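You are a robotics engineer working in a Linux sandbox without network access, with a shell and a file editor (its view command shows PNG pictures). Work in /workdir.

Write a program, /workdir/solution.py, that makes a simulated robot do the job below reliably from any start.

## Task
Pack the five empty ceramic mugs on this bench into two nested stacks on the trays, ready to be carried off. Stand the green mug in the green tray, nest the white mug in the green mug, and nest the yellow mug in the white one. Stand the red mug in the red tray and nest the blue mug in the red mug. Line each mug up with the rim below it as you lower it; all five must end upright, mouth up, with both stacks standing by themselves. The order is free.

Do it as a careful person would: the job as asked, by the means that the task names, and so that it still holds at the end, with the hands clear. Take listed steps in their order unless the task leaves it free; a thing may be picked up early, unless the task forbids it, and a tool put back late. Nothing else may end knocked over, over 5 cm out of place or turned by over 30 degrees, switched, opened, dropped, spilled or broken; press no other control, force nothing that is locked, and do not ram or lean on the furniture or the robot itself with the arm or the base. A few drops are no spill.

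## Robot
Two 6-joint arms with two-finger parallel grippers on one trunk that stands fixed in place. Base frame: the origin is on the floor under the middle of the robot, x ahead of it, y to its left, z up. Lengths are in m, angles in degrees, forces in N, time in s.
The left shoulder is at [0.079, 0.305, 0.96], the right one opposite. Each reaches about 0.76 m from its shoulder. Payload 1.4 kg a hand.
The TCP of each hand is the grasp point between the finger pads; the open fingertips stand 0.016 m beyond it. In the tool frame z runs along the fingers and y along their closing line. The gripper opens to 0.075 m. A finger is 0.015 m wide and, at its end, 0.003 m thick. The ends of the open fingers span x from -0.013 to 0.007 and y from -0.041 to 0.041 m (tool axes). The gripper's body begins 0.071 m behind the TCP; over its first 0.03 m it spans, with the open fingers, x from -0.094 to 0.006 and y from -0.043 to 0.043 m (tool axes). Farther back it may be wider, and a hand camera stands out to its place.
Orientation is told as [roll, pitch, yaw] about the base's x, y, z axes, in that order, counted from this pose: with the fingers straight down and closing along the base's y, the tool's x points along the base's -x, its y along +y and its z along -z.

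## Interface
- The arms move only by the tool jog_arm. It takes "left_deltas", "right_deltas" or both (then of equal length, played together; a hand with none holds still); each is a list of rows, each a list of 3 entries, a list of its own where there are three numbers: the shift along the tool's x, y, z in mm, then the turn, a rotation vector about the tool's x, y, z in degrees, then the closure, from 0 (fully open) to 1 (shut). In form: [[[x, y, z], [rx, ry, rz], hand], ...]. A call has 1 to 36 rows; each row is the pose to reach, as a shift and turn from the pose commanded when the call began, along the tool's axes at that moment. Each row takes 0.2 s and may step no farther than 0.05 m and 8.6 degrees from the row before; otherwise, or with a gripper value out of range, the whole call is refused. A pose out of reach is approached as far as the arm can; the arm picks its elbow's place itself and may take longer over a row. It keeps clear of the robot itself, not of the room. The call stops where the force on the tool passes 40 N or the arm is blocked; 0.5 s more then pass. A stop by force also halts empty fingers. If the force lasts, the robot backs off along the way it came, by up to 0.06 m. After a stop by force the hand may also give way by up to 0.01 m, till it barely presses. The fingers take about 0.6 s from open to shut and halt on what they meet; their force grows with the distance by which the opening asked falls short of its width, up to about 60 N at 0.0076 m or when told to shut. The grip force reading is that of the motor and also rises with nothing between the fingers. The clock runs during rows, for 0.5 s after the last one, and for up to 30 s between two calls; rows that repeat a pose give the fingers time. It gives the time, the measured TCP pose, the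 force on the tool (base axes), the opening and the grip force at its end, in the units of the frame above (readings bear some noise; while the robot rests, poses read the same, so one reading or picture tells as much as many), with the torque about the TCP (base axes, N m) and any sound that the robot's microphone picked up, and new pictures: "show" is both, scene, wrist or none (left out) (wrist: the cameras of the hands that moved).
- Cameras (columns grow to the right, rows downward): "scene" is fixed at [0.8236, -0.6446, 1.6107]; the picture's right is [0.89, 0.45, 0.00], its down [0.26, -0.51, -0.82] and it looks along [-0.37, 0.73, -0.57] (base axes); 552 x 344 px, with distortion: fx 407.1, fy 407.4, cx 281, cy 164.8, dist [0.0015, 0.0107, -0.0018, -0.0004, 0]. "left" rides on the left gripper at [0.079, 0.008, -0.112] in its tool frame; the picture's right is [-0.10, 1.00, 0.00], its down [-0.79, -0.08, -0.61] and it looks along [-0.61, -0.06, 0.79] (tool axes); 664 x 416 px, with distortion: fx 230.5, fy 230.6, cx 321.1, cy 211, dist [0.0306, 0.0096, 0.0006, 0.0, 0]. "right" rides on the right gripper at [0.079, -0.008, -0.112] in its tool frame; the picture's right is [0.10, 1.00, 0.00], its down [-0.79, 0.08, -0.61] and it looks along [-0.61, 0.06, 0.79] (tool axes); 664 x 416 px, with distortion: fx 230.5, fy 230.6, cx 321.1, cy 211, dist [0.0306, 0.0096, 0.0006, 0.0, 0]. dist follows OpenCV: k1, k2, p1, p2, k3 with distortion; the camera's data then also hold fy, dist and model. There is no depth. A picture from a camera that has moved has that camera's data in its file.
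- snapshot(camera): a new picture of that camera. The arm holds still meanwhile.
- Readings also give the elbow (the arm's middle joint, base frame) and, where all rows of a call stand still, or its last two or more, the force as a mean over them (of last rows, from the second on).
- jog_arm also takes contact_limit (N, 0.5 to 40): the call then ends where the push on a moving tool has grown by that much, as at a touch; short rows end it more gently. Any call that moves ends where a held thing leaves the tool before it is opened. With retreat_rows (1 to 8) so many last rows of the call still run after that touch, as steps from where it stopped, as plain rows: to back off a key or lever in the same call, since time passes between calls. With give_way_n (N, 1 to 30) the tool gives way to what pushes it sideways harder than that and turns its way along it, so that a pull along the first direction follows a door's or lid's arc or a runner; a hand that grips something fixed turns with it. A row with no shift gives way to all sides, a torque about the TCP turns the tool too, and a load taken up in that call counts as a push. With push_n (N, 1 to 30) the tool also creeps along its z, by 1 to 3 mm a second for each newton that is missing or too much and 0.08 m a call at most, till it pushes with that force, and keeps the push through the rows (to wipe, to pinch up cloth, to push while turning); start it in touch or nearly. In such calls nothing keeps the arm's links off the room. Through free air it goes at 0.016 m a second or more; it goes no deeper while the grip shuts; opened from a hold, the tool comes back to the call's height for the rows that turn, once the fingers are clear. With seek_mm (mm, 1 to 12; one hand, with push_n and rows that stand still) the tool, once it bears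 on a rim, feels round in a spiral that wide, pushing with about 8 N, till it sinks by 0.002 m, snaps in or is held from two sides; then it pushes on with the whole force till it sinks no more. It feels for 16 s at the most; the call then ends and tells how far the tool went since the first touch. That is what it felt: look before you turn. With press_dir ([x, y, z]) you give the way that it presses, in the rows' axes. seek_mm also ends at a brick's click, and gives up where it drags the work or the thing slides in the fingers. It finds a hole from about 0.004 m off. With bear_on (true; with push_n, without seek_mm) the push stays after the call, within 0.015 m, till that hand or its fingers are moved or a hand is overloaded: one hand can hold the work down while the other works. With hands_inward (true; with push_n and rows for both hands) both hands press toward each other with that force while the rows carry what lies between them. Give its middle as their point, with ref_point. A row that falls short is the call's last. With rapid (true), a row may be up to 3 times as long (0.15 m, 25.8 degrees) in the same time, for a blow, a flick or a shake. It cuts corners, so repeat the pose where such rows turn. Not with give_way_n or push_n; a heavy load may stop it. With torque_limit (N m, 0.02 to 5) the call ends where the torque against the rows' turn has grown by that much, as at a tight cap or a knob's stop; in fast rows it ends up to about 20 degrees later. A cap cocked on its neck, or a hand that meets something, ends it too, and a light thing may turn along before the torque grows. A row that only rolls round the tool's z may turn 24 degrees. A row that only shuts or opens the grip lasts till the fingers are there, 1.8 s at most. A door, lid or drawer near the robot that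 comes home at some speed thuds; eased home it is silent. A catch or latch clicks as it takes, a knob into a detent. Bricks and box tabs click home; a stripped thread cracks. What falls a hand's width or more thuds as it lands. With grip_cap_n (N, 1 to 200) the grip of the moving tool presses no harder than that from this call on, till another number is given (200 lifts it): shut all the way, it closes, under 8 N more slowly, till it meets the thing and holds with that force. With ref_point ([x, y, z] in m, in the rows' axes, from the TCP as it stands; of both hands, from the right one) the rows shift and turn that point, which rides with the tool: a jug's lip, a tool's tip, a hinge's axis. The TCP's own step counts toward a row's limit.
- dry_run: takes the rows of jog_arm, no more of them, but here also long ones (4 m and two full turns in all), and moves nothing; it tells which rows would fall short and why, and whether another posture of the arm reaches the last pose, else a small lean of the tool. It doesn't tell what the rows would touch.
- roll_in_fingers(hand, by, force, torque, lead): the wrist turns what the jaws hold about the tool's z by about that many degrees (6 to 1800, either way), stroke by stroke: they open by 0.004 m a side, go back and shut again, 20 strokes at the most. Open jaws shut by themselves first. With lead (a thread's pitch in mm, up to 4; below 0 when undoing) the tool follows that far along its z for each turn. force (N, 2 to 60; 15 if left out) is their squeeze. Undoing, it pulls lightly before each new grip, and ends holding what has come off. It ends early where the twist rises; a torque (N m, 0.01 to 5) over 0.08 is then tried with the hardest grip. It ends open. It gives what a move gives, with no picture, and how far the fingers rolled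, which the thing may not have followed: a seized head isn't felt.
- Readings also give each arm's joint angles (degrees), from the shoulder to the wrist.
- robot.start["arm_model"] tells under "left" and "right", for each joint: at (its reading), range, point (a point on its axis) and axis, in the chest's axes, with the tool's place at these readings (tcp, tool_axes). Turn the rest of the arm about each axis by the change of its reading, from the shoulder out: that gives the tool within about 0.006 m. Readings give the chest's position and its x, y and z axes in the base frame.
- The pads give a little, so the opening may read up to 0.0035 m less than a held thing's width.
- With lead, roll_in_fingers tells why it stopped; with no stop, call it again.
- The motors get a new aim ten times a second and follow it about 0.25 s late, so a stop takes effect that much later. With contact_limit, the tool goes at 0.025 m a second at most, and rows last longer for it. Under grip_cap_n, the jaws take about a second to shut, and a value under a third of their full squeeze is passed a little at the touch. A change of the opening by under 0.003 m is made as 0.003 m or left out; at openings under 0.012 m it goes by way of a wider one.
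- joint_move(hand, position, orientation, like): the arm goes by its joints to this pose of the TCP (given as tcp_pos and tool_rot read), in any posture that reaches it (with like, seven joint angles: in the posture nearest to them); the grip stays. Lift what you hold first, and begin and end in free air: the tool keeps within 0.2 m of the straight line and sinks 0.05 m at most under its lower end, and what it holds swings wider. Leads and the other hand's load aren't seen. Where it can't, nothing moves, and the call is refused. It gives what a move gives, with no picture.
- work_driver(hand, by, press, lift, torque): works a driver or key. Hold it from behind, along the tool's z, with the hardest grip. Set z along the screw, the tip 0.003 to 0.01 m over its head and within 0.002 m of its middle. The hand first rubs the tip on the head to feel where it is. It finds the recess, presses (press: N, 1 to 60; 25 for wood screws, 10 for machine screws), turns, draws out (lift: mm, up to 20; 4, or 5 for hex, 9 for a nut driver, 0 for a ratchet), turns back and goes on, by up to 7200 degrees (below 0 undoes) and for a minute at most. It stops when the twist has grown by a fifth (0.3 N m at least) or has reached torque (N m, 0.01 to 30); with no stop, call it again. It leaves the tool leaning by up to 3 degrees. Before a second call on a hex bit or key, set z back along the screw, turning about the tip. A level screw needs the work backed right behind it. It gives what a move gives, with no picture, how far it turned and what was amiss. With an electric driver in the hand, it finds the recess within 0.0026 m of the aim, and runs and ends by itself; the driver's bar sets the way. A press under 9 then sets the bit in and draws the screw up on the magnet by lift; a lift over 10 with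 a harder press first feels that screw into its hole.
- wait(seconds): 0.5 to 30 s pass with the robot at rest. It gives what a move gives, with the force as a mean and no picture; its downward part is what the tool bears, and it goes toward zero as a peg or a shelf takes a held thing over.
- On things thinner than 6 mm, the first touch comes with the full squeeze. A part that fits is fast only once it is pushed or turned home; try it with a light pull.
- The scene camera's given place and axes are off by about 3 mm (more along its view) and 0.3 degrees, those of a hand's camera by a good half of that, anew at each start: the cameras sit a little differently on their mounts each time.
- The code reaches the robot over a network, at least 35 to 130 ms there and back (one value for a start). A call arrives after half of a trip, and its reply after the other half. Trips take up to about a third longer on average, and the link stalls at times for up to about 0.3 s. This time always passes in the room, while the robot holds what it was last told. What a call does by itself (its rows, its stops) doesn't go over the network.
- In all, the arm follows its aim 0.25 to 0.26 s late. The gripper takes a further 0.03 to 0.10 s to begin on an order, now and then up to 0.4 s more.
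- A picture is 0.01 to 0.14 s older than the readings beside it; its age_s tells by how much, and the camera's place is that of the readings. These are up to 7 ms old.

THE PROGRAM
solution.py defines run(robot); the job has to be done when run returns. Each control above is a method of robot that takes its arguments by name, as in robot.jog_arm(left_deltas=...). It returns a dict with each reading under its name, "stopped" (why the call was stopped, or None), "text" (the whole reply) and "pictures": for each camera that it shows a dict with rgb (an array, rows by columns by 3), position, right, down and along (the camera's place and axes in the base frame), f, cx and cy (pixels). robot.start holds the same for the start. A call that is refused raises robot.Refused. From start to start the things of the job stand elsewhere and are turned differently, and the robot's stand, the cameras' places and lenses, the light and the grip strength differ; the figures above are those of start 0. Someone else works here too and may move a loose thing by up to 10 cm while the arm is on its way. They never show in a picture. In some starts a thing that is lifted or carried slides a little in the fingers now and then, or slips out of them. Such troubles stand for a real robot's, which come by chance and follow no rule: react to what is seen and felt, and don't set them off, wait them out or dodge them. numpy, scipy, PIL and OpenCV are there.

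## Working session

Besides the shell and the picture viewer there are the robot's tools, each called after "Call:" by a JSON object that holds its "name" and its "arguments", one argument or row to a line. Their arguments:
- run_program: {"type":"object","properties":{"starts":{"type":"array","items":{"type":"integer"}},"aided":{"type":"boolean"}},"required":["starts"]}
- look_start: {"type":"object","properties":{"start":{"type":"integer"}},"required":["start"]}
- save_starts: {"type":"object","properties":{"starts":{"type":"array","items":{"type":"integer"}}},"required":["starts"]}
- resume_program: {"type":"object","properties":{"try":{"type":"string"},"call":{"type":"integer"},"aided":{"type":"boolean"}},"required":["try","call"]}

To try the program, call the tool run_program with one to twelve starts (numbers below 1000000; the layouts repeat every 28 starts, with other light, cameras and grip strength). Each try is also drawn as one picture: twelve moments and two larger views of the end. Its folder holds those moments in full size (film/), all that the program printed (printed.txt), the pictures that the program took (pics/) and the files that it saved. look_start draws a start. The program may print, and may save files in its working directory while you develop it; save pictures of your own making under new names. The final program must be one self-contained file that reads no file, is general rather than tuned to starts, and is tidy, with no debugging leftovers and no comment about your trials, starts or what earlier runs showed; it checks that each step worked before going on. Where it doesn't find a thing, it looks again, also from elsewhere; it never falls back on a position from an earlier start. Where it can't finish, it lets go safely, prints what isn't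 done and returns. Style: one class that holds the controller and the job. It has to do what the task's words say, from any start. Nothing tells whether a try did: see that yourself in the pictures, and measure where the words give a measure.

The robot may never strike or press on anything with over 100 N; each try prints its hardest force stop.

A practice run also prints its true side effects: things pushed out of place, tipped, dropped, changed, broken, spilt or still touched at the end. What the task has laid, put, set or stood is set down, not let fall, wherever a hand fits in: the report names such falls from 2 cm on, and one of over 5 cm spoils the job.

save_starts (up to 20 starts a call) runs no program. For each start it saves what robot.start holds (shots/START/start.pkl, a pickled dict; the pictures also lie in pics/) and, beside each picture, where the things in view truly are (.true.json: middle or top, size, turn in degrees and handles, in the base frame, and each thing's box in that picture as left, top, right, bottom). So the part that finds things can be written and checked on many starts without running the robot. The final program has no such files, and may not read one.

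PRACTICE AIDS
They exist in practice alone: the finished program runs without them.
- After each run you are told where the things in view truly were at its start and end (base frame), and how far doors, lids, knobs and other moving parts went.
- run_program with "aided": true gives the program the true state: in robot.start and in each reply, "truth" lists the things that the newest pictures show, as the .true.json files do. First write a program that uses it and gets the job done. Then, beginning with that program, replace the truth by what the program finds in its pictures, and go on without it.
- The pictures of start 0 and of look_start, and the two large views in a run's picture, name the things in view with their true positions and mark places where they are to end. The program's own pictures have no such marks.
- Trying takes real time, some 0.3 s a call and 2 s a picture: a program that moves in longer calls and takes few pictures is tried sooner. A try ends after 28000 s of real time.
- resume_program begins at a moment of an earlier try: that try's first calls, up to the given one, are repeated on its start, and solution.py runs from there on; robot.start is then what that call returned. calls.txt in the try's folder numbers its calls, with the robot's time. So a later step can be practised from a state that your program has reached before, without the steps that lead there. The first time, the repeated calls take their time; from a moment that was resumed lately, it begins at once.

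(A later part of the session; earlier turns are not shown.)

```bash
cd /workdir && cat src/a_geometry* src/b_vision*
```

```text
"""Packs five mugs into two nested stacks on their trays.

The trays lie beyond the reach of a hand that points down, so each mug is carried by its handle,
with the hand pitched forward; a mug whose handle faces the wrong way is first turned by its rim.
The cameras find the things, measure how far each hand truly is from its readings, and line a
held mug up with the rim below it.

Lengths are in metres, angles in degrees. A pose is a 4 x 4 matrix in the base frame; most helpers
also take whole arrays of them. A mug's pose lies in the middle of its foot, with x to the handle.
"""
from itertools import product
from types import SimpleNamespace as Record

import cv2
import numpy as np
from scipy.spatial.transform import Rotation

# The job: each arm builds one stack, bottom first, in the tray of the bottom mug's colour.
STACKS = {'left': ('green', 'white', 'yellow'), 'right': ('red', 'blue')}

# The things.
BENCH = 0.88
MUG_HEIGHT, RIM_RADIUS, FOOT_RADIUS = 0.095, 0.0392, 0.0373
SEAT_DEPTH = 0.0034
MUG_HUB = np.array([0, 0, 0.03])  # a nested mug tips about this point
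HANDLE = np.array([(0.047, 0, 0.081), (0.054, 0, 0.082), (0.062, 0, 0.079), (0.069, 0, 0.071),
                   (0.073, 0, 0.060), (0.071, 0, 0.047), (0.066, 0, 0.037), (0.059, 0, 0.027),
                   (0.050, 0, 0.020)])
TRAY_HALF, TRAY_HEIGHT, TRAY_FLOOR, TRAY_WALL = np.array([0.11, 0.08]), 0.03, 0.0035, 0.006
MACHINE_HEIGHT = 0.19
WOOD_HUE = 24
PAINTS = {'red': (0.8, 0.1, 0.08), 'yellow': (0.85, 0.7, 0.05), 'green': (0.15, 0.5, 0.15),
          'blue': (0.15, 0.3, 0.7), 'white': (0.8, 0.76, 0.72)}

# The hand, in the tool's axes. A finger is a wedge with sections (z, least x, thickness).
FINGER = np.array([(0.017, -0.013, 0.003), (-0.012, -0.038, 0.008), (-0.068, -0.094, 0.026)])
PALM = np.array(list(product((-0.094, 0.006), (-0.047, 0.047), (-0.09, -0.068))))
CAMERA = np.array([0.084, 0, -0.118])
FULL_OPENING, OPEN = 0.075, 0.042
SOFTNESS = np.array([1.7, 1.8, 3.6, 14, 14, 14])  # joints' sag per metre of a mug's lever

X, Y, UP = np.eye(3)
DOWNWARD = np.diag([-1.0, 1.0, -1.0])


# ---------------------------------------------------------------- geometry

def length(vectors):
    return np.linalg.norm(vectors, axis=-1)


def unit(vectors):
    return vectors / (length(vectors)[..., None] + 1e-12)


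def ramp(values, zero, one):
    return np.clip((values - zero) / (one - zero), 0, 1)


def wrap(angles):
    return (angles + 180) % 360 - 180


def heading(vectors):
    return np.degrees(np.arctan2(vectors[..., 1], vectors[..., 0]))


def toward(angles):
    angles = np.radians(angles)
    return np.stack([np.cos(angles), np.sin(angles), 0 * angles], -1)


def turn(axis, angles=1.0):
    """Rotation matrices about an axis, by the angles times the axis' length."""
    vectors = np.radians(np.asarray(angles, float)[..., None] * axis)
    size = length(vectors)[..., None, None]
    skew = np.cross(np.eye(3), unit(vectors)[..., None, :])
    return np.eye(3) + np.sin(size) * skew + (1 - np.cos(size)) * skew @ skew


def turn_vector(matrices):
    return Rotation.from_matrix(matrices).as_rotvec(degrees=True)


def frame(position=np.zeros(3), axes=np.eye(3)):
    position = np.asarray(position, float)
    poses = np.zeros(np.broadcast_shapes(position.shape[:-1], axes.shape[:-2]) + (4, 4))
    poses[..., :3, :3], poses[..., :3, 3], poses[..., 3, 3] = axes, position, 1
    return poses


def upright(position, yaw):
    return frame(position, turn(UP, yaw))


def pitched(position, azimuth, pitch):
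    """Tool poses with the closing line level and the fingers pitched from straight down."""
    return frame(position, turn(UP, azimuth) @ turn(-Y, pitch) @ DOWNWARD)


def origin(poses):
    return poses[..., :3, 3]


def yaw_of(poses):
    return heading(poses[..., :3, 0])


def tilt_of(poses):
    return np.degrees(np.arccos(np.clip(poses[..., 2, 2], -1, 1)))


def shifted(poses, shift):
    return frame(shift) @ poses


def to_world(poses, points):
    return points @ np.swapaxes(poses[..., :3, :3], -1, -2) + origin(poses)[..., None, :]


def to_local(pose, points):
    return (points - origin(pose)) @ pose[:3, :3]


def grid(*ranges):
    """All combinations of the values, as one flat array for each range."""
    return [values.ravel() for values in np.meshgrid(*ranges, indexing='ij')]


def ring(radius, height, angles):
    return radius * toward(np.asarray(angles, float)) + height * UP


def outside(*excess):
    """Signed distance from a box-like solid, given how far a point lies beyond each face pair."""
    return (np.sqrt(sum(np.maximum(e, 0) ** 2 for e in excess))
            + np.minimum(np.maximum.reduce(excess), 0))


def gap_to_body(pose, points):
    x, y, z = np.moveaxis(to_local(pose, points), -1, 0)
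    return outside(np.hypot(x, y) - RIM_RADIUS, abs(z - MUG_HEIGHT / 2) - MUG_HEIGHT / 2)


def gap_to_handle(pose, points):
    x, y, z = np.moveaxis(to_local(pose, points), -1, 0)
    return outside(abs(x - 0.057) - 0.02, abs(y) - 0.007, abs(z - 0.051) - 0.035)


def gap_to_walls(pose, points):
    x, y, z = np.moveaxis(to_local(pose, points), -1, 0)
    across = outside(abs(x) - TRAY_HALF[0], abs(y) - TRAY_HALF[1])
    return outside(abs(across + TRAY_WALL / 2) - TRAY_WALL / 2, z - TRAY_HEIGHT)


MUG_SKIN = np.vstack([ring(RIM_RADIUS, z, np.arange(0, 360, 30)) for z in (0, 0.045, MUG_HEIGHT)]
                     + [(HANDLE - 0.05 * UP) * 1.07 + 0.05 * UP + y * Y for y in (-0.007, 0.007)])
TRAY_CORNERS = np.array(list(product(*zip(-TRAY_HALF, TRAY_HALF), (0, TRAY_HEIGHT))))
SPINS = wrap(np.arange(0, 360, 3.0))


# ---------------------------------------------------------------- the arms

def make_arm(name, model, chest):
    """Lengths and limits of one arm, from the robot's own model of it."""
    points, angles = np.array(model['point']) + chest, np.array(model['at'])
    tcp, axes = np.array(model['tcp']) + chest, np.array(model['tool_axes'])
    forearm = points[4] - points[3]
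    arm = Record(
        name=name, moving=[0, 1, 3, 4, 5, 6], zero=np.array([0, 0, 0, 0, 90, 0]),
        base=np.array([*points[0, :2], points[1, 2]]), offset=length((points[1] - points[0])[:2]),
        upper=length(points[3] - points[1]), fore=length(forearm),
        crank=angles[1] + angles[3] - np.degrees(np.arccos(unit(forearm)[2])),
        link=abs((points[5] - points[4]) @ np.cross(model['axis'][4], model['axis'][5])),
        hand=np.array([(tcp - points[6]) @ axes[0], 0, (tcp - points[5]) @ axes[2]]))
    signs = np.array([-1, 1, 1, 1, -1, -1] if name == 'left' else [1] * 6)
    limits = (np.array(model['range'])[arm.moving] - arm.zero[:, None]) * signs[:, None]
    arm.low, arm.high = limits.min(1), limits.max(1)
    return arm


def linkage(arm, joints):
    """Shoulder, elbow, wrist, the hand's pivot and the tool's pose at these joint angles."""
    yaw, lean, bend, nod, swing, roll = np.moveaxis(joints, -1, 0)

    def along(angle):
        angle = np.radians(angle)[..., None]
        return np.sin(angle) * toward(yaw) + np.cos(angle) * UP

    shoulder = arm.base + arm.offset * toward(yaw)
    elbow = shoulder + arm.upper * along(lean)
    wrist = elbow + arm.fore * along(lean + bend - arm.crank)
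    pivot = wrist + arm.link * along(lean + bend + nod)
    axes = (turn(UP, yaw) @ turn(Y, lean + bend + nod - 180) @ turn(-X, swing) @ DOWNWARD
            @ turn(UP, roll))
    return shoulder, elbow, wrist, pivot, frame(pivot + axes @ arm.hand, axes)


def tool_pose(arm, joints):
    return linkage(arm, joints)[-1]


def solve(arm, poses):
    """Joint angles for tool poses; beyond its reach the arm comes out stretched."""
    axes = poses[..., :3, :3]
    pivot = origin(poses) - axes @ arm.hand - arm.base
    yaw = heading(pivot)
    ahead, aside = ((toward(a)[..., None, :] @ axes)[..., 0, :] for a in (yaw, yaw + 90))
    pitch = np.arctan2(ahead[..., 2], axes[..., 2, 2]) % (2 * np.pi)
    swing = -np.arcsin(np.clip(aside[..., 2], -1, 1))
    roll = np.arctan2(aside[..., 0], aside[..., 1])
    out = length(pivot[..., :2]) - arm.offset - arm.link * np.sin(pitch)
    rise = pivot[..., 2] - arm.link * np.cos(pitch)
    cosine = (out ** 2 + rise ** 2 - arm.upper ** 2 - arm.fore ** 2) / (2 * arm.upper * arm.fore)
    fold = np.arccos(np.clip(cosine, -1, 1))
    lean = np.arctan2(out, rise) - np.arctan2(arm.fore * np.sin(fold),
                                              arm.upper + arm.fore * np.cos(fold))
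    bend = fold + np.radians(arm.crank)
    return np.degrees(np.stack([np.radians(yaw), lean, bend, pitch - lean - bend, swing, roll], -1))


def slack(arm, poses):
    """How many degrees the poses leave to the nearest joint limit or to a stretched elbow."""
    joints = solve(arm, poses)
    return np.minimum(np.minimum(joints - arm.low, arm.high - joints).min(-1) - 4,
                      (joints[..., 2] - arm.crank - 14) / 2)


def sag(arm, joints, centre):
    """How far the joints give under a mug whose centre lies there in the tool's axes."""
    nudged = tool_pose(arm, joints[..., None, :] + 0.01 * np.eye(7, 6))
    heights = to_world(nudged, centre[None])[..., 0, 2]
    return -SOFTNESS * np.degrees(heights[..., :6] - heights[..., 6:]) / 0.01


def finger_corners(opening, sections):
    return np.array([[[(x, side * (opening / 2 + y), z) for x in (back, 0.006) for y in (0, thick)]
                      for z, back, thick in sections] for side in (-1, 1)])


def rods(arm, joints):
    """The arm, from the shoulder to the hand's camera, as rods: one end, other end, radius."""
    shoulder, elbow, wrist, pivot, pose = linkage(arm, joints)
    side = toward(joints[..., 0] + 90)
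    crank = elbow + 0.06 * np.cross(unit(wrist - elbow), side) + 0.015 * unit(wrist - elbow)
    crest = pivot + 0.07 * np.cross(unit(pivot - wrist), side) - 0.012 * unit(pivot - wrist)
    motor, stem, camera = np.moveaxis(
        to_world(pose, np.array([(-0.044, 0, -0.11), (-0.02, 0, -0.125), CAMERA])), -2, 0)
    return [(shoulder, elbow, 0.04), (elbow, crank, 0.04), (crank, wrist, 0.038),
            (wrist, pivot, 0.035), (pivot, crest, 0.038), (pivot, motor, 0.034),
            (stem, camera, 0.007), (camera, camera, 0.017)]


def arm_skin(arm, joints, opening):
    """Balls (centres, radii) that fill the hand and the forearm."""
    heights = np.linspace(FINGER[-1, 0], FINGER[0, 0], 6)
    corners = finger_corners(opening, np.stack(
        [np.interp(heights, FINGER[::-1, 0], column) for column in FINGER[::-1].T], 1))
    middles = (corners[:, :, 1] + corners[:, :, 3]) / 2
    hand = np.vstack([corners.reshape(-1, 3), middles.reshape(-1, 3), PALM])
    centres, radii = [to_world(tool_pose(arm, joints), hand)], [np.zeros(len(hand))]
    shares = np.linspace(0, 1, 4)[:, None]
    for start, end, radius in rods(arm, joints)[2:]:
        centres.append(start[..., None, :] + shares * (end - start)[..., None, :])
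        radii.append(np.full(len(shares), radius))
    return np.concatenate(centres, -2), np.concatenate(radii)


def gap_to_rod(start, end, radius, points):
    share = np.clip((points - start) @ (end - start) / (length(end - start) ** 2 + 1e-9), 0, 1)
    return length(points - start - share[..., None] * (end - start)) - radius
# ---------------------------------------------------------------- pictures

def colour_maps(rgb):
    """For each colour, how much every pixel looks like it (0 to 1)."""
    smooth = cv2.cvtColor(cv2.GaussianBlur(rgb, (0, 0), 0.7), cv2.COLOR_RGB2HSV)
    hue, saturation, value = np.moveaxis(smooth, -1, 0)
    aside = saturation * np.sin(np.radians(hue - WOOD_HUE))

    def shade(middle, near, far):
        return ramp(abs(wrap(hue - middle)), far, near) * ramp(value, 0.04, 0.09)

    return {'red': shade(0, 18, 26) * ramp(aside, -0.09, -0.16) * ramp(saturation, 0.35, 0.5),
            'yellow': shade(46, 14, 22) * ramp(aside, 0.11, 0.18) * ramp(saturation, 0.35, 0.5),
            'green': shade(120, 42, 54) * ramp(saturation, 0.16, 0.3),
            'blue': shade(235, 35, 60) * ramp(saturation, 0.14, 0.3),
            'white': ramp(saturation, 0.48, 0.24) * ramp(value, 0.16, 0.3),
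            'wood': shade(WOOD_HUE, 10, 16) * ramp(saturation, 0.2, 0.3) * ramp(value, 0.1, 0.16)}


def make_view(picture):
    axes = np.array([picture['right'], picture['down'], picture['along']]).T
    rgb = picture['rgb'].astype(np.float32) / 255
    return Record(pose=frame(picture['position'], Rotation.from_matrix(axes).as_matrix()),
                  focal=np.array([picture['f'], picture.get('fy', picture['f'])]),
                  centre=np.array([picture['cx'], picture['cy']]),
                  distortion=picture.get('dist', np.zeros(5)), rgb=rgb, maps=colour_maps(rgb),
                  hub=np.zeros(3), strays={}, free_depth=np.full(rgb.shape[:2], 9, np.float32))


def to_pixels(view, local):
    """Where points that are given in the camera's axes appear in its picture."""
    x, y = np.moveaxis(np.clip(local[..., :2] / np.maximum(local[..., 2:], 1e-4), -3, 3), -1, 0)
    k1, k2, p1, p2, k3 = view.distortion
    r = x * x + y * y
    gain = 1 + r * (k1 + r * (k2 + r * k3))
    return view.centre + view.focal * np.stack([x * gain + 2 * p1 * x * y + p2 * (r + 2 * x * x),
                                                y * gain + 2 * p2 * x * y + p1 * (r + 2 * y * y)], -1)


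def project(view, points):
    return to_pixels(view, to_local(view.pose, points))


def sample(image, pixels):
    table = pixels.reshape(len(pixels), -1, 2).astype(np.float32)
    values = cv2.remap(image, table, None, cv2.INTER_LINEAR)
    return values.reshape(pixels.shape[:-1] + image.shape[2:])


def probe(view, points):
    """The points' pixels, and whether each is in the picture and not behind the robot."""
    local = to_local(view.pose, points)
    pixels = to_pixels(view, local)
    return pixels, (local[..., 2] > 0.02) & (sample(view.free_depth, pixels) > local[..., 2])


def silhouette(view, corners, margin):
    """Ones where a convex solid appears in the picture, and so many pixels around it."""
    patch = np.zeros_like(view.free_depth)
    cv2.fillConvexPoly(patch, cv2.convexHull(project(view, corners).round().astype(np.int32)), 1)
    return cv2.dilate(patch, np.ones((2 * margin + 1, 2 * margin + 1)))


def cover(view, corners):
    """Marks what a convex part of the robot hides in the picture."""
    depth = np.float32(to_local(view.pose, corners)[:, 2].min())
    if depth > 0.015:
        view.free_depth[(silhouette(view, corners, 2) > 0) & (view.free_depth > depth)] = depth


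# ---------------------------------------------------------------- finding things by their colours

# Probes of a mug that is seen from +x: on its body, all round it, and in its mouth.
ON_BODY = np.vstack([ring(0.037, z, (-55, -25, 25, 55)) for z in (0.012, 0.035, 0.06, 0.083)])
OFF_BODY = np.vstack([ring(0.047, z, (-90, 90)) for z in (0.009, 0.035, 0.06, 0.086)]
                     + [ring(0.047, -0.007, (-30, 0, 30)), ring(0.047, 0.103, (150, 180, 210))])
IN_MOUTH = ring(0.024, MUG_HEIGHT, np.arange(0, 360, 60))

# Probes of a tray: along each wall, and the way in which that wall faces.
WALL_NORMALS = np.repeat(toward(np.arange(0, 360, 90)), 7, 0)
WALL_POINTS = (WALL_NORMALS + np.tile(np.linspace(-0.85, 0.85, 7), 4)[:, None]
               * np.cross(UP, WALL_NORMALS)) * [*TRAY_HALF, 0]


def mug_probes(poses, eye):
    """Points that show a mug's colour, points that do not, and points that show its inside;
    also the sine of the angle from which the eye looks into the mouth."""
    sight = ((eye - origin(poses))[:, None] @ poses[:, :3, :3])[:, 0] - MUG_HEIGHT * UP
    facing = poses @ upright(np.zeros(3), heading(sight))
    around = OFF_BODY * np.ones((len(poses), 1, 1))
    around[sight[:, 2] < -MUG_HEIGHT / 2, :, 0] *= -1
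    return [to_world(facing, points) for points in (ON_BODY, around, IN_MOUTH)], unit(sight)[:, 2]


def tray_probes(poses, eye):
    """Points just inside and just outside a tray's outline."""
    walls, normals = to_world(poses, WALL_POINTS), WALL_NORMALS @ np.swapaxes(poses[:, :3, :3], 1, 2)
    far = (((eye - walls) * normals).sum(-1) < 0)[..., None]
    edge, outward = walls + far * TRAY_HEIGHT * UP, 0.003 * (normals + np.where(far, UP, -UP))
    return [edge - outward, edge + outward], None


def likeness(view, thing, groups, steepness):
    """How well the picture shows a thing at its probes: 1 at best, 0 where it is not in view."""
    def mean(image, group):
        pixels, seen = probe(view, groups[group])
        return (sample(image, pixels) * seen).mean(1), seen.mean(1)

    own = view.maps[thing.colour]
    on, seen = mean(own, 0)
    if not thing.is_mug:
        return on - 0.3 * (seen - on) - 1.2 * mean(own, 1)[0]
    stray = view.strays.get(thing.colour, own)
    apart = mean(stray, 0)[0]
    body = apart - 1.2 * mean(stray, 1)[0] - 0.3 * ramp(abs(steepness), 0.97, 0.85) * (seen - on)
    if thing.colour == 'white':
        # Its outside may mirror the wood, but its inside is always pale.
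        pale, seen = mean(own, 2)
        mouth, weight = mean(stray, 2)[0] - (seen - pale), 0.6 * ramp(steepness, 0.15, 0.6)
        return (1 - weight) * body + weight * (mouth - mean(stray, 1)[0])
    # Against a tray of its own colour, a mug shows mainly by its white inside.
    pale, seen = mean(view.maps['white'] - own, 2)
    return body + 0.6 * ramp(steepness, 0.15, 0.35) * np.minimum(pale - 0.4 * seen, on - apart)


def discount(view, things):
    """Notes how much of each colour shows apart from the trays and the other mugs' insides."""
    view.strays = dict(view.maps)
    for thing in things:
        colour, corners = ('white', MUG_SKIN[:36]) if thing.is_mug else (thing.colour, TRAY_CORNERS)
        corners = to_world(thing.pose, corners)
        if thing.colour != 'white' and to_local(view.pose, corners)[:, 2].min() > 0.015:
            view.strays[colour] = view.strays[colour] * (1 - 0.85 * silhouette(view, corners, 2))


def match(views, thing, poses):
    return np.concatenate([
        sum(likeness(view, thing, *thing.probes(batch, origin(view.pose))) for view in views)
        for batch in np.array_split(poses, 1 + len(poses) // 4000)])


def likeliest(views, thing, poses, count, least):
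    """Up to so many poses, unlike each other, that match the pictures better than the least."""
    scores, picks = match(views, thing, poses), []
    while len(picks) < count and scores.max() > least:
        picks.append(poses[scores.argmax()])
        way, angle = distance(picks[-1], poses)
        scores[(way < 0.03) & (angle < 25)] = least
    return picks


def scatter(pose, spans, step, yaws=(0,)):
    """A pose, shifted over a level grid and turned about the vertical."""
    x, y, yaw = grid(*(step * np.arange(-(span // step), span // step + 1) for span in spans), yaws)
    return upright(origin(pose) + np.stack([x, y, 0 * x], 1), yaw) @ frame(-origin(pose)) @ pose


def tipped(pose, pivot, turns, shifts):
    """A pose, turned about a point by each of the rotation vectors and moved by each shift."""
    changes = frame(pivot + shifts[:, None], turn(turns)).reshape(-1, 4, 4)
    return changes @ frame(-pivot) @ pose


def register(view, things, span):
    """Turns a camera, by up to that many degrees, till its picture shows the things in place."""
    for steps in (np.linspace(-span, span, 13), np.linspace(-span, span, 7) / 6):
        turns = turn(np.stack(grid(steps, steps, steps[::3] / 2), 1))
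        back = view.pose @ np.linalg.inv(frame(axes=turns)) @ np.linalg.inv(view.pose)
        scores = -0.02 * length(turn_vector(turns)) / span
        for thing in things:
            groups, steepness = thing.probes(thing.pose[None], origin(view.pose))
            scores += likeness(view, thing, [to_world(back, group[0]) for group in groups], steepness)
        view.pose = view.pose @ frame(axes=turns[scores.argmax()])


def handle_votes(view, mug, hidden):
    """For each way the handle might point, how much of it shows there: a band of the mug's colour
    that stands out from what lies at both of its sides."""
    poses = mug.pose @ upright(np.zeros(3), SPINS)
    points = to_world(poses, HANDLE)
    sight = unit(origin(view.pose) - points)
    across = unit(np.cross(np.gradient(points, axis=1), sight))
    half = np.hypot(0.0045, 0.006 * (across * poses[:, None, :3, 1]).sum(-1))
    pixels, seen = probe(view, points)
    edge = project(view, points + half[..., None] * across) - pixels
    ways = np.linspace(0.005, 0.12, 16)[:, None, None, None]
    seen &= (gap_to_body(mug.pose, points + ways * sight).min(0) > 0) & ~hidden(view, points, mug)
    tones, paint, band = np.sqrt(view.rgb), unit(np.sqrt(PAINTS[mug.colour])), 0
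    for shift in (-1, 0, 1):
        middle = pixels + shift * (0.15 * edge + 0.6 * unit(edge))
        inner, outer = (np.array([sample(tones, middle + side * way) for side in (-1, 1)])
                        for way in (0.7 * edge - unit(edge), 1.2 * edge + 1.7 * unit(edge)))
        tinted = (length(unit(outer) - paint) - length(unit(inner) - paint)).min(0)
        own = np.maximum(sample(view.maps[mug.colour], middle), ramp(tinted, 0.015, 0.07))
        alike = ramp(unit(outer - inner).prod(0).sum(-1), 0, 0.6)
        band = np.maximum(band, own * alike * ramp(length(outer - inner).min(0), 0.025, 0.12))
    before_body = gap_to_body(mug.pose, points - ways * sight).min(0) < 0.003
    return ((band - np.where(before_body, 0.2, 0.3)) * seen).mean(1)


# ---------------------------------------------------------------- measuring things by their edges

SIDE, FOOT, LIP, GLAZE = range(4)


def mug_outline(eye):
    """The edges of a mug for an eye in its axes: points, their outward normals and their kinds."""
    heights = np.linspace(0.008, 0.088, 17)
    radii = np.interp(heights, (0, 0.05), (FOOT_RADIUS, RIM_RADIUS))
    edges = []
    for side in (-1, 1):
        out = toward(heading(eye) + side * np.degrees(np.arccos(radii / max(length(eye[:2]), 0.04))))
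        edges.append((out * radii[:, None] + heights[:, None] * UP, out, SIDE))
    out = toward(heading(eye) + np.arange(-175, 180, 10))
    for kind, radius, height, fillet in ((FOOT, FOOT_RADIUS - 0.004, 0.004, 0.004),
                                         (LIP, RIM_RADIUS - 0.002, MUG_HEIGHT - 0.002, 0.002),
                                         (GLAZE, 0.0385, 0.0938, 0)):
        centres = out * radius + height * UP
        level, above = ((eye - centres) * out).sum(1), eye[2] - height
        normals = unit(abs(level)[:, None] * UP - (above * np.sign(level))[:, None] * out)
        normals *= -1 if kind == FOOT else 1
        outer = (level > 0) & (above > 0.08 * level) if kind == GLAZE else (normals * out).sum(1) > 0
        shows = outer & (abs(normals[:, 2]) > 0.3)
        edges.append(((centres + fillet * normals)[shows], normals[shows], kind))
    points, normals = (np.vstack([edge[i] for edge in edges]) for i in (0, 1))
    return points, normals, np.concatenate([np.full(len(edge[0]), edge[2]) for edge in edges])


def tray_outline(eye):
    """The same for a tray: the top of its far walls and the bottom of its near ones."""
    far = (((eye - WALL_POINTS) * WALL_NORMALS).sum(1) < 0)[:, None]
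    points = WALL_POINTS + far * TRAY_HEIGHT * UP
    normals = unit(np.cross(eye - points, np.cross(UP, WALL_NORMALS)))
    return points, normals * np.sign((normals * WALL_NORMALS).sum(1))[:, None], np.full(len(far), SIDE)


def find_edges(view, thing, reach, hidden):
    """Seeks a thing's edges within about that distance of where they are expected.

    Gives the expected points that are in view, how a shift of each would move it across its edge,
    how far off the edge was found (both in shares of the reach), and how clear it was (0 to 1).
    """
    eye = to_local(thing.pose, origin(view.pose))
    points, normals, kinds = thing.outline(eye)
    points, normals = to_world(thing.pose, points), normals @ thing.pose[:3, :3].T
    pixels, seen = probe(view, points)
    seen[seen] = ~hidden(view, points[seen], thing)
    points, normals, kinds, pixels = points[seen], normals[seen], kinds[seen], pixels[seen]
    if not seen.any():
        return points, points, np.zeros(0), np.zeros(0)
    depth = to_local(view.pose, points)[:, 2:]
    reach = max(2, reach * (150 + view.focal[0] / max(depth.mean(), 0.12)))
    rates = (project(view, points[:, None] + 1e-4 * np.eye(3)) - pixels[:, None]) / 1e-4
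    along = unit(np.einsum('ni,nij->nj', np.cross(normals, points - origin(view.pose)), rates))
    across = along[:, ::-1] * [1, -1]
    across *= np.sign(np.einsum('ni,nij,nj->n', normals, rates, across))[:, None]
    steps = np.arange(-round(reach) - 2.5, round(reach) + 2.6, 0.5)
    lines = pixels[:, None] + steps[:, None] * across[:, None]
    rgb = sum(sample(view.rgb, lines + k * along[:, None]) for k in (-1, 0, 1)) / 3
    change = (rgb[:, 2:] - rgb[:, :-2])[:, 4:-4]
    own, pale = (sample(view.maps[colour], lines) for colour in (thing.colour, 'white'))
    free = sample(view.free_depth, lines) > depth
    strength, fitting = length(change), own[:, 1:-9] * (1 - 0.6 * own[:, 9:-1])
    # From above, the lip is a thin line that is brighter than what lies round it.
    bright = (kinds == LIP) & (eye[2] > MUG_HEIGHT), (kinds == GLAZE) & (thing.colour == 'white')
    for rows, sign, paleness in zip(bright, (-1, 1), (pale[:, 4:-6], pale[:, 6:-4])):
        strength[rows] = np.maximum(sign * change[rows].sum(2) / 3 ** 0.5, 0)
        fitting[rows] = np.maximum(paleness[rows], 0.5)
    peak = np.zeros(strength.shape, bool)
    peak[:, 1:-1] = (strength[:, 1:-1] >= strength[:, :-2]) & (strength[:, 1:-1] >= strength[:, 2:])
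    steps = steps[5:-5]
    score = np.sqrt(strength) * fitting * peak * free[:, 3:-7] * free[:, 7:-3]
    rows = np.arange(len(points))
    best = np.clip((score * np.exp(-0.5 * (steps / reach) ** 2)).argmax(1), 1, len(steps) - 2)
    before, at, after = (strength[rows, best + k] for k in (-1, 0, 1))
    offsets = steps[best] + np.clip((before - after) / np.minimum(before - 2 * at + after, -1e-6),
                                    -1, 1) / 4
    return (points, np.einsum('nj,nij->ni', across, rates) / reach, offsets / reach,
            ramp(score[rows, best], 0.06, 0.25))


def leeway(level, vertical=1e-5, tilt=1e-3, spin=1e-3):
    """How far a fit may shift a camera or a thing, and how far it may turn it."""
    return np.array([level, level, vertical, tilt, tilt, spin])


def pivot(part):
    return to_world(part.pose, part.hub[None])[0]


def fit_edges(views, things, hidden):
    """Shifts and turns cameras and things, each as far as its leeway allows, till the edges agree;
    a held mug also goes along with its hand's camera. Leaves each the leeway that remains, notes
    how many of a thing's edge points are in view and how many were found, and rates the outcome."""
    parts = views + things
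    stiffness = np.concatenate([part.leeway for part in parts]) ** -2.0
    moved = np.zeros(stiffness.size)
    carriers = {j: i for (i, view), (j, thing) in product(enumerate(views), enumerate(parts))
                if view.arm and view.arm.held is thing}
    for reach in (0.018, 0.012, 0.007, 0.004, 0.002, 0.001):
        blocks = []
        for j, thing in enumerate(things, len(views)):
            thing.in_view = thing.found = 0
            for i, view in enumerate(views):
                points, rates, offsets, clarity = find_edges(view, thing, reach, hidden)
                slopes = np.zeros((len(points), len(parts), 6))
                for k, sign in [(j, 1), (i, -1)] + [(carriers.get(j), 1)] * (j in carriers):
                    levers = np.radians(points - pivot(parts[k]))
                    slopes[:, k] += sign * np.hstack([rates, np.cross(levers, rates)])
                blocks.append((slopes.reshape(-1, moved.size), offsets, clarity))
                thing.in_view += len(points)
                thing.found += (clarity * ramp(abs(offsets), 0.7, 0.3)).sum()
        slopes, offsets, clarity = (np.concatenate(column) for column in zip(*blocks))
        step = np.zeros_like(moved)
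        for scale in (2, 1, 0.7, 0.5, 0.35, 0.35):
            weights = 4 * clarity / (1 + ((offsets - slopes @ step) / scale) ** 2) ** 2
            spread = np.linalg.inv(slopes.T @ (slopes * weights[:, None]) + np.diag(stiffness))
            step = spread @ (slopes.T @ (weights * offsets) - stiffness * moved)
        moved += step
        changes = [frame(pivot(part) + change[:3], turn(change[3:])) @ frame(-pivot(part))
                   for part, change in zip(parts, step.reshape(-1, 6))]
        for j, part in enumerate(parts):
            part.pose = (changes[carriers[j]] if j in carriers else np.eye(4)) @ changes[j] @ part.pose
    for part, rest in zip(parts, np.sqrt(np.diag(spread)).reshape(-1, 6)):
        part.leeway = rest
    return sum(thing.found - 0.25 * thing.in_view for thing in things) - stiffness @ moved ** 2 / 2
```

```bash
cd /workdir && cat src/c_packer*
```

```text
# ---------------------------------------------------------------- grasps and paths

def handle_grasp(pitch):
    """The tool's pose in a mug's axes when it holds the handle."""
    return pitched([0.069, 0, 0.065], 180, pitch)


def rim_grasp(azimuth, side, pitch):
    """The tool's pose in a mug's axes when it pinches the wall at the mug's left or right."""
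    position = 0.037 * toward(azimuth + 90 * side) - 0.007 * toward(azimuth) + 0.088 * UP
    return pitched(position, azimuth, pitch)


def eased(count):
    return (1 - np.cos(np.pi * np.arange(1, count + 1) / count)) / 2


def distance(start, goal):
    """The way and the angle between poses."""
    trace = (start[..., :3, :3] * goal[..., :3, :3]).sum((-1, -2))
    return length(origin(goal) - origin(start)), np.degrees(np.arccos(np.clip(trace / 2 - 0.5, -1, 1)))


def line(start, goal, step):
    """Poses along a straight line, slow at both ends."""
    way, angle = distance(start, goal)
    shares = eased(2 + int(max(way, angle / 220) / step))
    return frame(origin(start) + shares[:, None] * (origin(goal) - origin(start)),
                 turn(turn_vector(goal[:3, :3] @ start[:3, :3].T), shares) @ start[:3, :3])


def crowding(room):
    """The cost of having only so much room; too little is ruled out."""
    return np.where(room > 0.007, 3e4 * np.maximum(0.028 - room, 0) ** 2, np.inf)


# ---------------------------------------------------------------- the controller and the job

class MugPacker:
    """Looks, plans and moves both arms till the stacks stand. A step that fails raises a
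    RuntimeError; the job then puts down what it holds, looks again and tries anew."""

    def __init__(self, robot):
        self.robot, self.readings = robot, dict(robot.start)
        self.arms, self.mugs, self.trays = {}, {}, {}
        for name, colours in STACKS.items():
            arm = make_arm(name, robot.start['arm_model'][name], robot.start['chest position'])
            arm.bias = np.zeros(6)  # true joint angles less their readings
            arm.opening, arm.load, arm.held, arm.grip, arm.by_handle = OPEN, 0.0, None, np.eye(4), False
            self.arms[name] = arm
            self.adopt_reading(arm)
            arm.doubt, arm.seen_at = leeway(0.012, 0.012, 3, 3), arm.command
            below = self.trays[colours[0]] = Record(
                name=colours[0] + ' tray', colour=colours[0], is_mug=False, probes=tray_probes,
                outline=tray_outline, hub=np.zeros(3), pose=None)
            for level, colour in enumerate(colours):
                below = self.mugs[colour] = Record(
                    name=colour + ' mug', colour=colour, is_mug=True, probes=mug_probes,
                    outline=mug_outline, hub=MUG_HUB, pose=None, arm=arm, below=below, level=level,
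                    placed=False, turns=0, failures=0, votes=0.0)
        self.things = [*self.trays.values(), *self.mugs.values()]
        self.scene_pose = None
        self.front, self.machine, self.spots = 1.0, np.ones(2), None

    # ------------------------------------------------------------ moving

    def other(self, arm):
        return self.arms['left' if arm.name == 'right' else 'right']

    def reading(self, arm):
        angles = Rotation.from_euler('xyz', self.readings[arm.name + '_tool_rot'], degrees=True)
        return frame(self.readings[arm.name + '_tcp_pos'], angles.as_matrix() @ DOWNWARD)

    def joints(self, arm):
        return solve(arm, self.reading(arm)) + arm.bias

    def hand(self, arm):
        return tool_pose(arm, self.joints(arm))

    def aim(self, arm):
        return tool_pose(arm, arm.wanted + arm.bias)

    def width(self, arm):
        return self.readings[arm.name + '_gripper_width']

    def droop(self, arm, joints):
        return sag(arm, joints, to_world(arm.grip, np.array([[0.004, 0, MUG_HEIGHT / 2]]))[0])

    def adopt_reading(self, arm):
        """Takes the measured pose as the commanded one, as the robot does after a stop."""
        arm.command, arm.trim = solve(arm, self.reading(arm)), np.zeros(6)
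        arm.wanted = arm.command + arm.load * self.droop(arm, arm.command)

    def play(self, arm, joints, load=None):
        """Runs through true joint angles, and makes up for the sag as the load goes to its new value."""
        loads = np.linspace(arm.load, arm.load if load is None else load, len(joints) + 1)[1:, None]
        wanted = joints - arm.bias
        trims = arm.trim * (loads / arm.load if arm.load else np.ones_like(loads))
        rows = [arm.command]
        for command in wanted - loads * self.droop(arm, wanted) - trims:
            way, angle = distance(tool_pose(arm, rows[-1]), tool_pose(arm, command))
            rows += list(np.linspace(rows[-1], command, 2 + int(max(way / 0.045, angle / 7.8)))[1:])
        arm.wanted, arm.load, arm.trim = wanted[-1], loads[-1, 0], trims[-1]
        for first in range(1, len(rows), 36):
            chunk = np.array(rows[first:first + 36])
            steps = np.linalg.inv(tool_pose(arm, arm.command)) @ tool_pose(arm, chunk)
            deltas = [[(1000 * origin(step)).tolist(), turn_vector(step[:3, :3]).tolist(),
                       1 - arm.opening / FULL_OPENING] for step in steps]
            reply = self.robot.jog_arm(**{arm.name + '_deltas': deltas})
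            self.readings.update(reply)
            arm.command = chunk[-1]
            if reply['stopped']:
                if arm.held and self.width(arm) < 0.002:
                    arm.load = 0.0
                self.adopt_reading(arm)
                raise RuntimeError(reply['stopped'])

    def slide(self, arm, goal, step=0.015):
        self.play(arm, solve(arm, line(self.aim(arm), goal, step)))

    def reach(self, arm, goal):
        """Goes straight to a pose, then makes up what the joints' friction has kept from it."""
        self.slide(arm, goal, 0.012)
        for _ in range(3):
            miss, _ = distance(self.hand(arm), goal)
            if miss > 0.02:
                raise RuntimeError('something holds the hand back')
            if miss < 0.002:
                break
            arm.trim = arm.trim + self.joints(arm) - solve(arm, goal)
            self.play(arm, solve(arm, goal[None]))

    def sink(self, arm, goal):
        """Comes down onto a pose with every joint on the same side of its friction each time, so
        that the miss of one descent tells the correction for the next."""
        joints = solve(arm, goal)
        lead = solve(arm, shifted(goal, 0.022 * UP)) - joints
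        lead = np.where(abs(lead) > 0.15, np.sign(lead), [1, 1, 1, 1, -1, 1]) * np.maximum(abs(lead), 1.4)
        for _ in range(4):
            self.play(arm, joints + np.array([0.6, 1, 1, 0.8, 0.55, 0.35, 0.2, 0.08, 0, 0])[:, None] * lead)
            miss = self.joints(arm) - joints
            arm.trim, arm.wanted = arm.trim + miss, arm.wanted + miss
            if length((origin(self.hand(arm) @ arm.grip) - origin(goal @ arm.grip)) * [1, 1, 0.3]) < 0.0008:
                break

    def hold_still(self, arm, rows, load=None):
        self.play(arm, np.tile(arm.wanted + arm.bias, (rows, 1)), load)

    def set_fingers(self, arm, opening):
        arm.opening = opening
        self.hold_still(arm, 3)

    def travel(self, arm, goal):
        """Goes to a pose on the best of many paths that rise, draw back, swing and come in."""
        ends = np.array([self.aim(arm), goal])
        arms_way = origin(ends) - arm.base
        angles, radii, heights = heading(arms_way), length(arms_way[:, :2]), origin(ends)[:, 2]
        axes = turn(UP, -angles) @ ends[:, :3, :3]
        twist = turn_vector(axes[1] @ axes[0].T)

        def poses(stations):
            angle, radius, height, share = np.moveaxis(stations, -1, 0)
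            position = arm.base * [1, 1, 0] + radius[..., None] * toward(angle) + height[..., None] * UP
            return frame(position, turn(UP, angle) @ turn(twist, share) @ axes[0])

        paths = set()
        for height, radius, rise, early in product(
                BENCH + np.array([0, 0.12, 0.15, 0.18, 0.22, 0.26, 0.31]), (1, 0.5, 0.43, 0.36),
                (0, 1), (0,) if arm.held else (0, 0.5)):
            top, near = np.maximum(heights, height), np.minimum(radii, radius)
            if rise:
                top = np.maximum(top, heights.max())
            paths.add(((angles[0], radii[0], heights[0], 0),
                       (angles[0], radii[0], heights[0] + rise * (top[0] - heights[0]), 0),
                       (angles[0], near[0], top[0], early), (angles[1], near[1], top[1], 1 - early),
                       (angles[1], radii[1], heights[1] + rise * (top[1] - heights[1]), 1),
                       (angles[1], radii[1], heights[1], 1)))
        paths = np.array(sorted(paths))
        ways, turns = distance(poses(paths[:, :-1]), poses(paths[:, 1:]))
        legs = np.maximum(ways, turns / 220)
        least = min(0.02, self.room(arm, ends).min())
        best = (np.inf, None, None)
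        for index in np.argsort(legs.sum(1)):
            if 10 * legs[index].sum() > best[0]:
                break
            marks = np.r_[0, np.cumsum(legs[index] + 1e-9)]
            spots = np.linspace(0, marks[-1], 3 + int(marks[-1] / 0.012))
            track = poses(np.stack([np.interp(spots, marks, row) for row in paths[index].T], 1))
            if slack(arm, track).min() < min(0, slack(arm, ends).min()) - 0.5:
                continue
            room = self.room(arm, track)
            cost = (10 * marks[-1] + 400 * (least - min(room.min(), least))
                    + 10 * np.maximum(0.035 - room, 0).sum())
            if arm.held:
                cost += 30 * np.maximum(self.front + 0.07 - origin(track @ arm.grip)[:, 0], 0).sum()
            if room.min() > min(least, 0.01) - 0.003 and cost < best[0]:
                best = (cost, paths[index], legs[index])
        if best[1] is None:
            raise RuntimeError('no free path')
        _, path, legs = best
        stations = [path[:1]]
        for start, end, leg in zip(path, path[1:], legs):
            if leg > 1e-4:
                shares = eased(2 + int(leg / (0.018 if arm.held else 0.026)))
                stations.append(start + shares[:, None] * (end - start))
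        arm.trim = np.zeros(6)
        self.play(arm, solve(arm, poses(np.vstack(stations))))

    # ------------------------------------------------------------ room

    def gaps(self, points, ignore=()):
        """How far the points are from the furniture, the trays and the mugs."""
        x, y, z = np.moveaxis(points, -1, 0)
        gaps = [outside(self.machine[0] - x, self.machine[1] - y, z - BENCH - MACHINE_HEIGHT)]
        if 'bench' not in ignore:
            gaps += [outside(self.front - x, z - BENCH), outside(x - 0.19, z - 0.9)]
        gaps += [gap_to_walls(tray.pose, points) for tray in self.trays.values()
                 if tray.pose is not None]
        for mug in self.mugs.values():
            if mug.name not in ignore and mug.pose is not None:
                gaps += [gap_to_body(mug.pose, points), gap_to_handle(mug.pose, points)]
        return np.minimum.reduce(gaps)

    def mug_room(self, mug, poses):
        """The room round a mug at these poses, leaving out what it would stand on."""
        ignore = ['bench', mug.name]
        if mug.level and origin(poses)[..., 2].min() > BENCH + MUG_HEIGHT / 2:
            ignore.append(mug.below.name)
        return self.gaps(to_world(poses, MUG_SKIN), ignore).min(-1)

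    def room(self, arm, poses, ignore=()):
        """The room round an arm, and round what it holds unless that is ignored, at these poses."""
        laden = arm.held and arm.held.name not in ignore
        centres, radii = arm_skin(arm, solve(arm, poses), self.width(arm) if laden else OPEN)
        if laden:
            ignore = [*ignore, arm.held.name]
            centres = np.concatenate([centres, to_world(poses @ arm.grip, MUG_SKIN)], -2)
            radii = np.r_[radii, np.zeros(len(MUG_SKIN))]
        room = (self.gaps(centres, ignore) - radii).min(-1)
        for rod in rods(self.other(arm), self.joints(self.other(arm))):
            room = np.minimum(room, (gap_to_rod(*rod, centres[..., ::3, :]) - radii[::3]).min(-1) - 0.03)
        camera = to_world(poses, CAMERA[None])[..., 0, :]
        return np.minimum(room, length((camera - arm.base)[..., :2]) - 0.11)

    def effort(self, arm, poses, ignore=(), rise=0.02):
        """The cost of working at these tool poses and a little above; infinite where it can't be."""
        spare = np.minimum(slack(arm, poses), slack(arm, shifted(poses, rise * UP)))
        swing = abs(solve(arm, poses)[..., 4])
        costs = np.where(spare > 0, 0.08 * np.maximum(10 - spare, 0) ** 2 + (swing / 40) ** 2, np.inf)
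        able = np.isfinite(costs)
        if able.any():
            costs[able] += crowding(self.room(arm, poses[able], ignore))
        return costs

    def doorways(self, arm, mug, poses, by_handle):
        """For each grasp, the best pose to come from or to draw back to, and its cost."""
        back = -unit(poses[..., :3, 2] * [1, 1, 0])
        ways = [(0.02, 0.045), (0.045, 0.005)] if by_handle else [(0.004, 0.047)]
        doors = np.array([shifted(poses, far * back + high * UP) for far, high in ways])
        costs = self.effort(arm, doors, [mug.name], 0)
        best = costs.argmin(0)
        return doors[best, np.arange(len(poses))], costs.min(0)

    def grasp_costs(self, arm, mug, poses, by_handle, rise=0.03):
        costs = self.effort(arm, poses, [mug.name], rise)
        able = np.isfinite(costs)
        if able.any():
            costs[able] += self.doorways(arm, mug, poses[able], by_handle)[1] / 2
        return costs

    # ------------------------------------------------------------ planning

    def seat(self, mug):
        """Where the foot of a mug belongs in the mug below it."""
        return to_world(mug.below.pose, np.array([[0, 0, MUG_HEIGHT - SEAT_DEPTH]]))[0]

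    def tray_spots(self, mug):
        """Spots in the tray, and their costs: near its middle, but within reach for the top mug."""
        x, y = grid(np.arange(-0.056, 0.057, 0.007), np.arange(-0.021, 0.022, 0.007))
        spots = to_world(mug.below.pose, np.stack([x, y, np.full_like(x, TRAY_FLOOR)], 1))
        top = (len(STACKS[mug.arm.name]) - 1) * (MUG_HEIGHT - SEAT_DEPTH) + 0.035
        pitches = np.arange(60, 89.0)
        tops = upright(spots + top * UP, heading(mug.arm.base - spots))[:, None] @ handle_grasp(pitches)
        needed = np.where(slack(mug.arm, tops) > 4, pitches, 150).min(1)
        return spots, 100 * np.hypot(x, y) + 0.6 * (needed - 60)

    def plan_placing(self, mug, grasps):
        """For each grasp, the best pose of the mug in its place, and the cost."""
        arm = mug.arm
        spots, costs = (self.seat(mug)[None], np.zeros(1)) if mug.level else self.tray_spots(mug)
        index, swerve = grid(np.arange(len(spots)), np.arange(-48, 49, 6))
        targets = upright(spots[index], heading(arm.base - spots[index]) + swerve)
        costs = costs[index] + crowding(self.mug_room(mug, targets) + 0.002) / 3
        results = []
        for grasp in grasps:
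            rough = np.where(slack(arm, shifted(targets @ grasp, 0.035 * UP)) > 0, costs, np.inf)
            few = np.argsort(rough + (swerve / 40) ** 2)[:60]
            few = np.union1d(few, np.argsort(rough)[:60])
            totals = rough[few] + self.grasp_costs(arm, mug, targets[few] @ grasp, True, 0.035)
            results.append((targets[few[totals.argmin()]], totals.min()))
        return [np.array(column) for column in zip(*results)]

    def bench_costs(self, mug, goals):
        """The cost of standing a mug at these poses on the bench, outside the trays."""
        spots = origin(goals)
        costs = crowding(self.mug_room(mug, goals) - 0.005) + 15 * length(spots - origin(mug.pose))
        for tray in self.trays.values():
            costs[(abs(to_local(tray.pose, spots)[:, :2]) < TRAY_HALF).all(1)] = np.inf
        return np.where(spots[:, 0] > self.front + 0.055, costs, np.inf)

    def plan_turn(self, arm, mug, grasps, later):
        """A rim grasp, and a pose on the bench at which the mug offers its handle to its own arm."""
        spots = np.vstack([origin(mug.pose) * [1, 1, 0] + BENCH * UP,
                           self.spots[length(self.spots - origin(mug.pose)) < 0.3]])
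        index, swerve = grid(np.arange(len(spots)), np.arange(-180, 180, 15))
        goals = upright(spots[index], heading(mug.arm.base - spots[index]) + swerve)
        costs = self.bench_costs(mug, goals)
        afterwards = 60 + abs(swerve) / 4 + 60 * length(spots[index] - mug.arm.base)
        offered = np.isfinite(costs) & (abs(swerve) <= 60)
        for choice in np.argsort(later)[:2]:
            direct = self.grasp_costs(mug.arm, mug, goals[offered] @ grasps[choice], True)
            afterwards[offered] = np.minimum(afterwards[offered], direct + later[choice] - later.min())
        costs = costs + afterwards
        goals, costs = goals[np.isfinite(costs)], costs[np.isfinite(costs)]

        azimuth, side, pitch = grid(np.arange(-180, 180, 10), (-1, 1), np.arange(15, 56, 10))
        beside_handle = abs(wrap(azimuth + 90 * side)) >= 40
        pinches = rim_grasp(azimuth, side, pitch)[beside_handle]
        picking = (self.grasp_costs(arm, mug, mug.pose @ pinches, False)
                   + ((pitch[beside_handle] - 28) / 15) ** 2)
        pinches, picking = pinches[np.isfinite(picking)], picking[np.isfinite(picking)]
        if not len(pinches) or not len(goals):
            return None
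        poses = goals[:, None] @ pinches
        totals = np.where(slack(arm, poses) > 2, costs[:, None] + picking, np.inf)
        totals += (solve(arm, poses)[..., 4] / 40) ** 2
        goal, pinch = np.unravel_index(np.argsort(totals, None)[:400], totals.shape)
        totals = totals[goal, pinch] + self.grasp_costs(arm, mug, poses[goal, pinch], False)
        best = totals.argmin()
        if np.isfinite(totals[best]):
            return Record(arm=arm, grasp=pinches[pinch[best]], goal=goals[goal[best]], by_handle=False)
        return None


    def plan(self, mug):
        """A mug's next carry: by the handle to its place if that is easy, else a turn by the rim."""
        pitches = np.arange(45, 86, 5)
        grasps = handle_grasp(pitches)
        goals, later = self.plan_placing(mug, grasps)
        later = later + ((pitches - 57) / 8) ** 2
        if not np.isfinite(later).any():
            raise RuntimeError('its place cannot be reached')
        totals = later + self.grasp_costs(mug.arm, mug, mug.pose @ grasps, True)
        best = totals.argmin()
        if totals[best] > later.min() + 22 + 20 * mug.turns:
            for arm in (mug.arm, self.other(mug.arm)):
                plan = self.plan_turn(arm, mug, grasps, later)
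                if plan:
                    return plan
        if not np.isfinite(totals[best]):
            raise RuntimeError('there is no room to take it')
        return Record(arm=mug.arm, grasp=grasps[best], goal=goals[best], by_handle=True)
```

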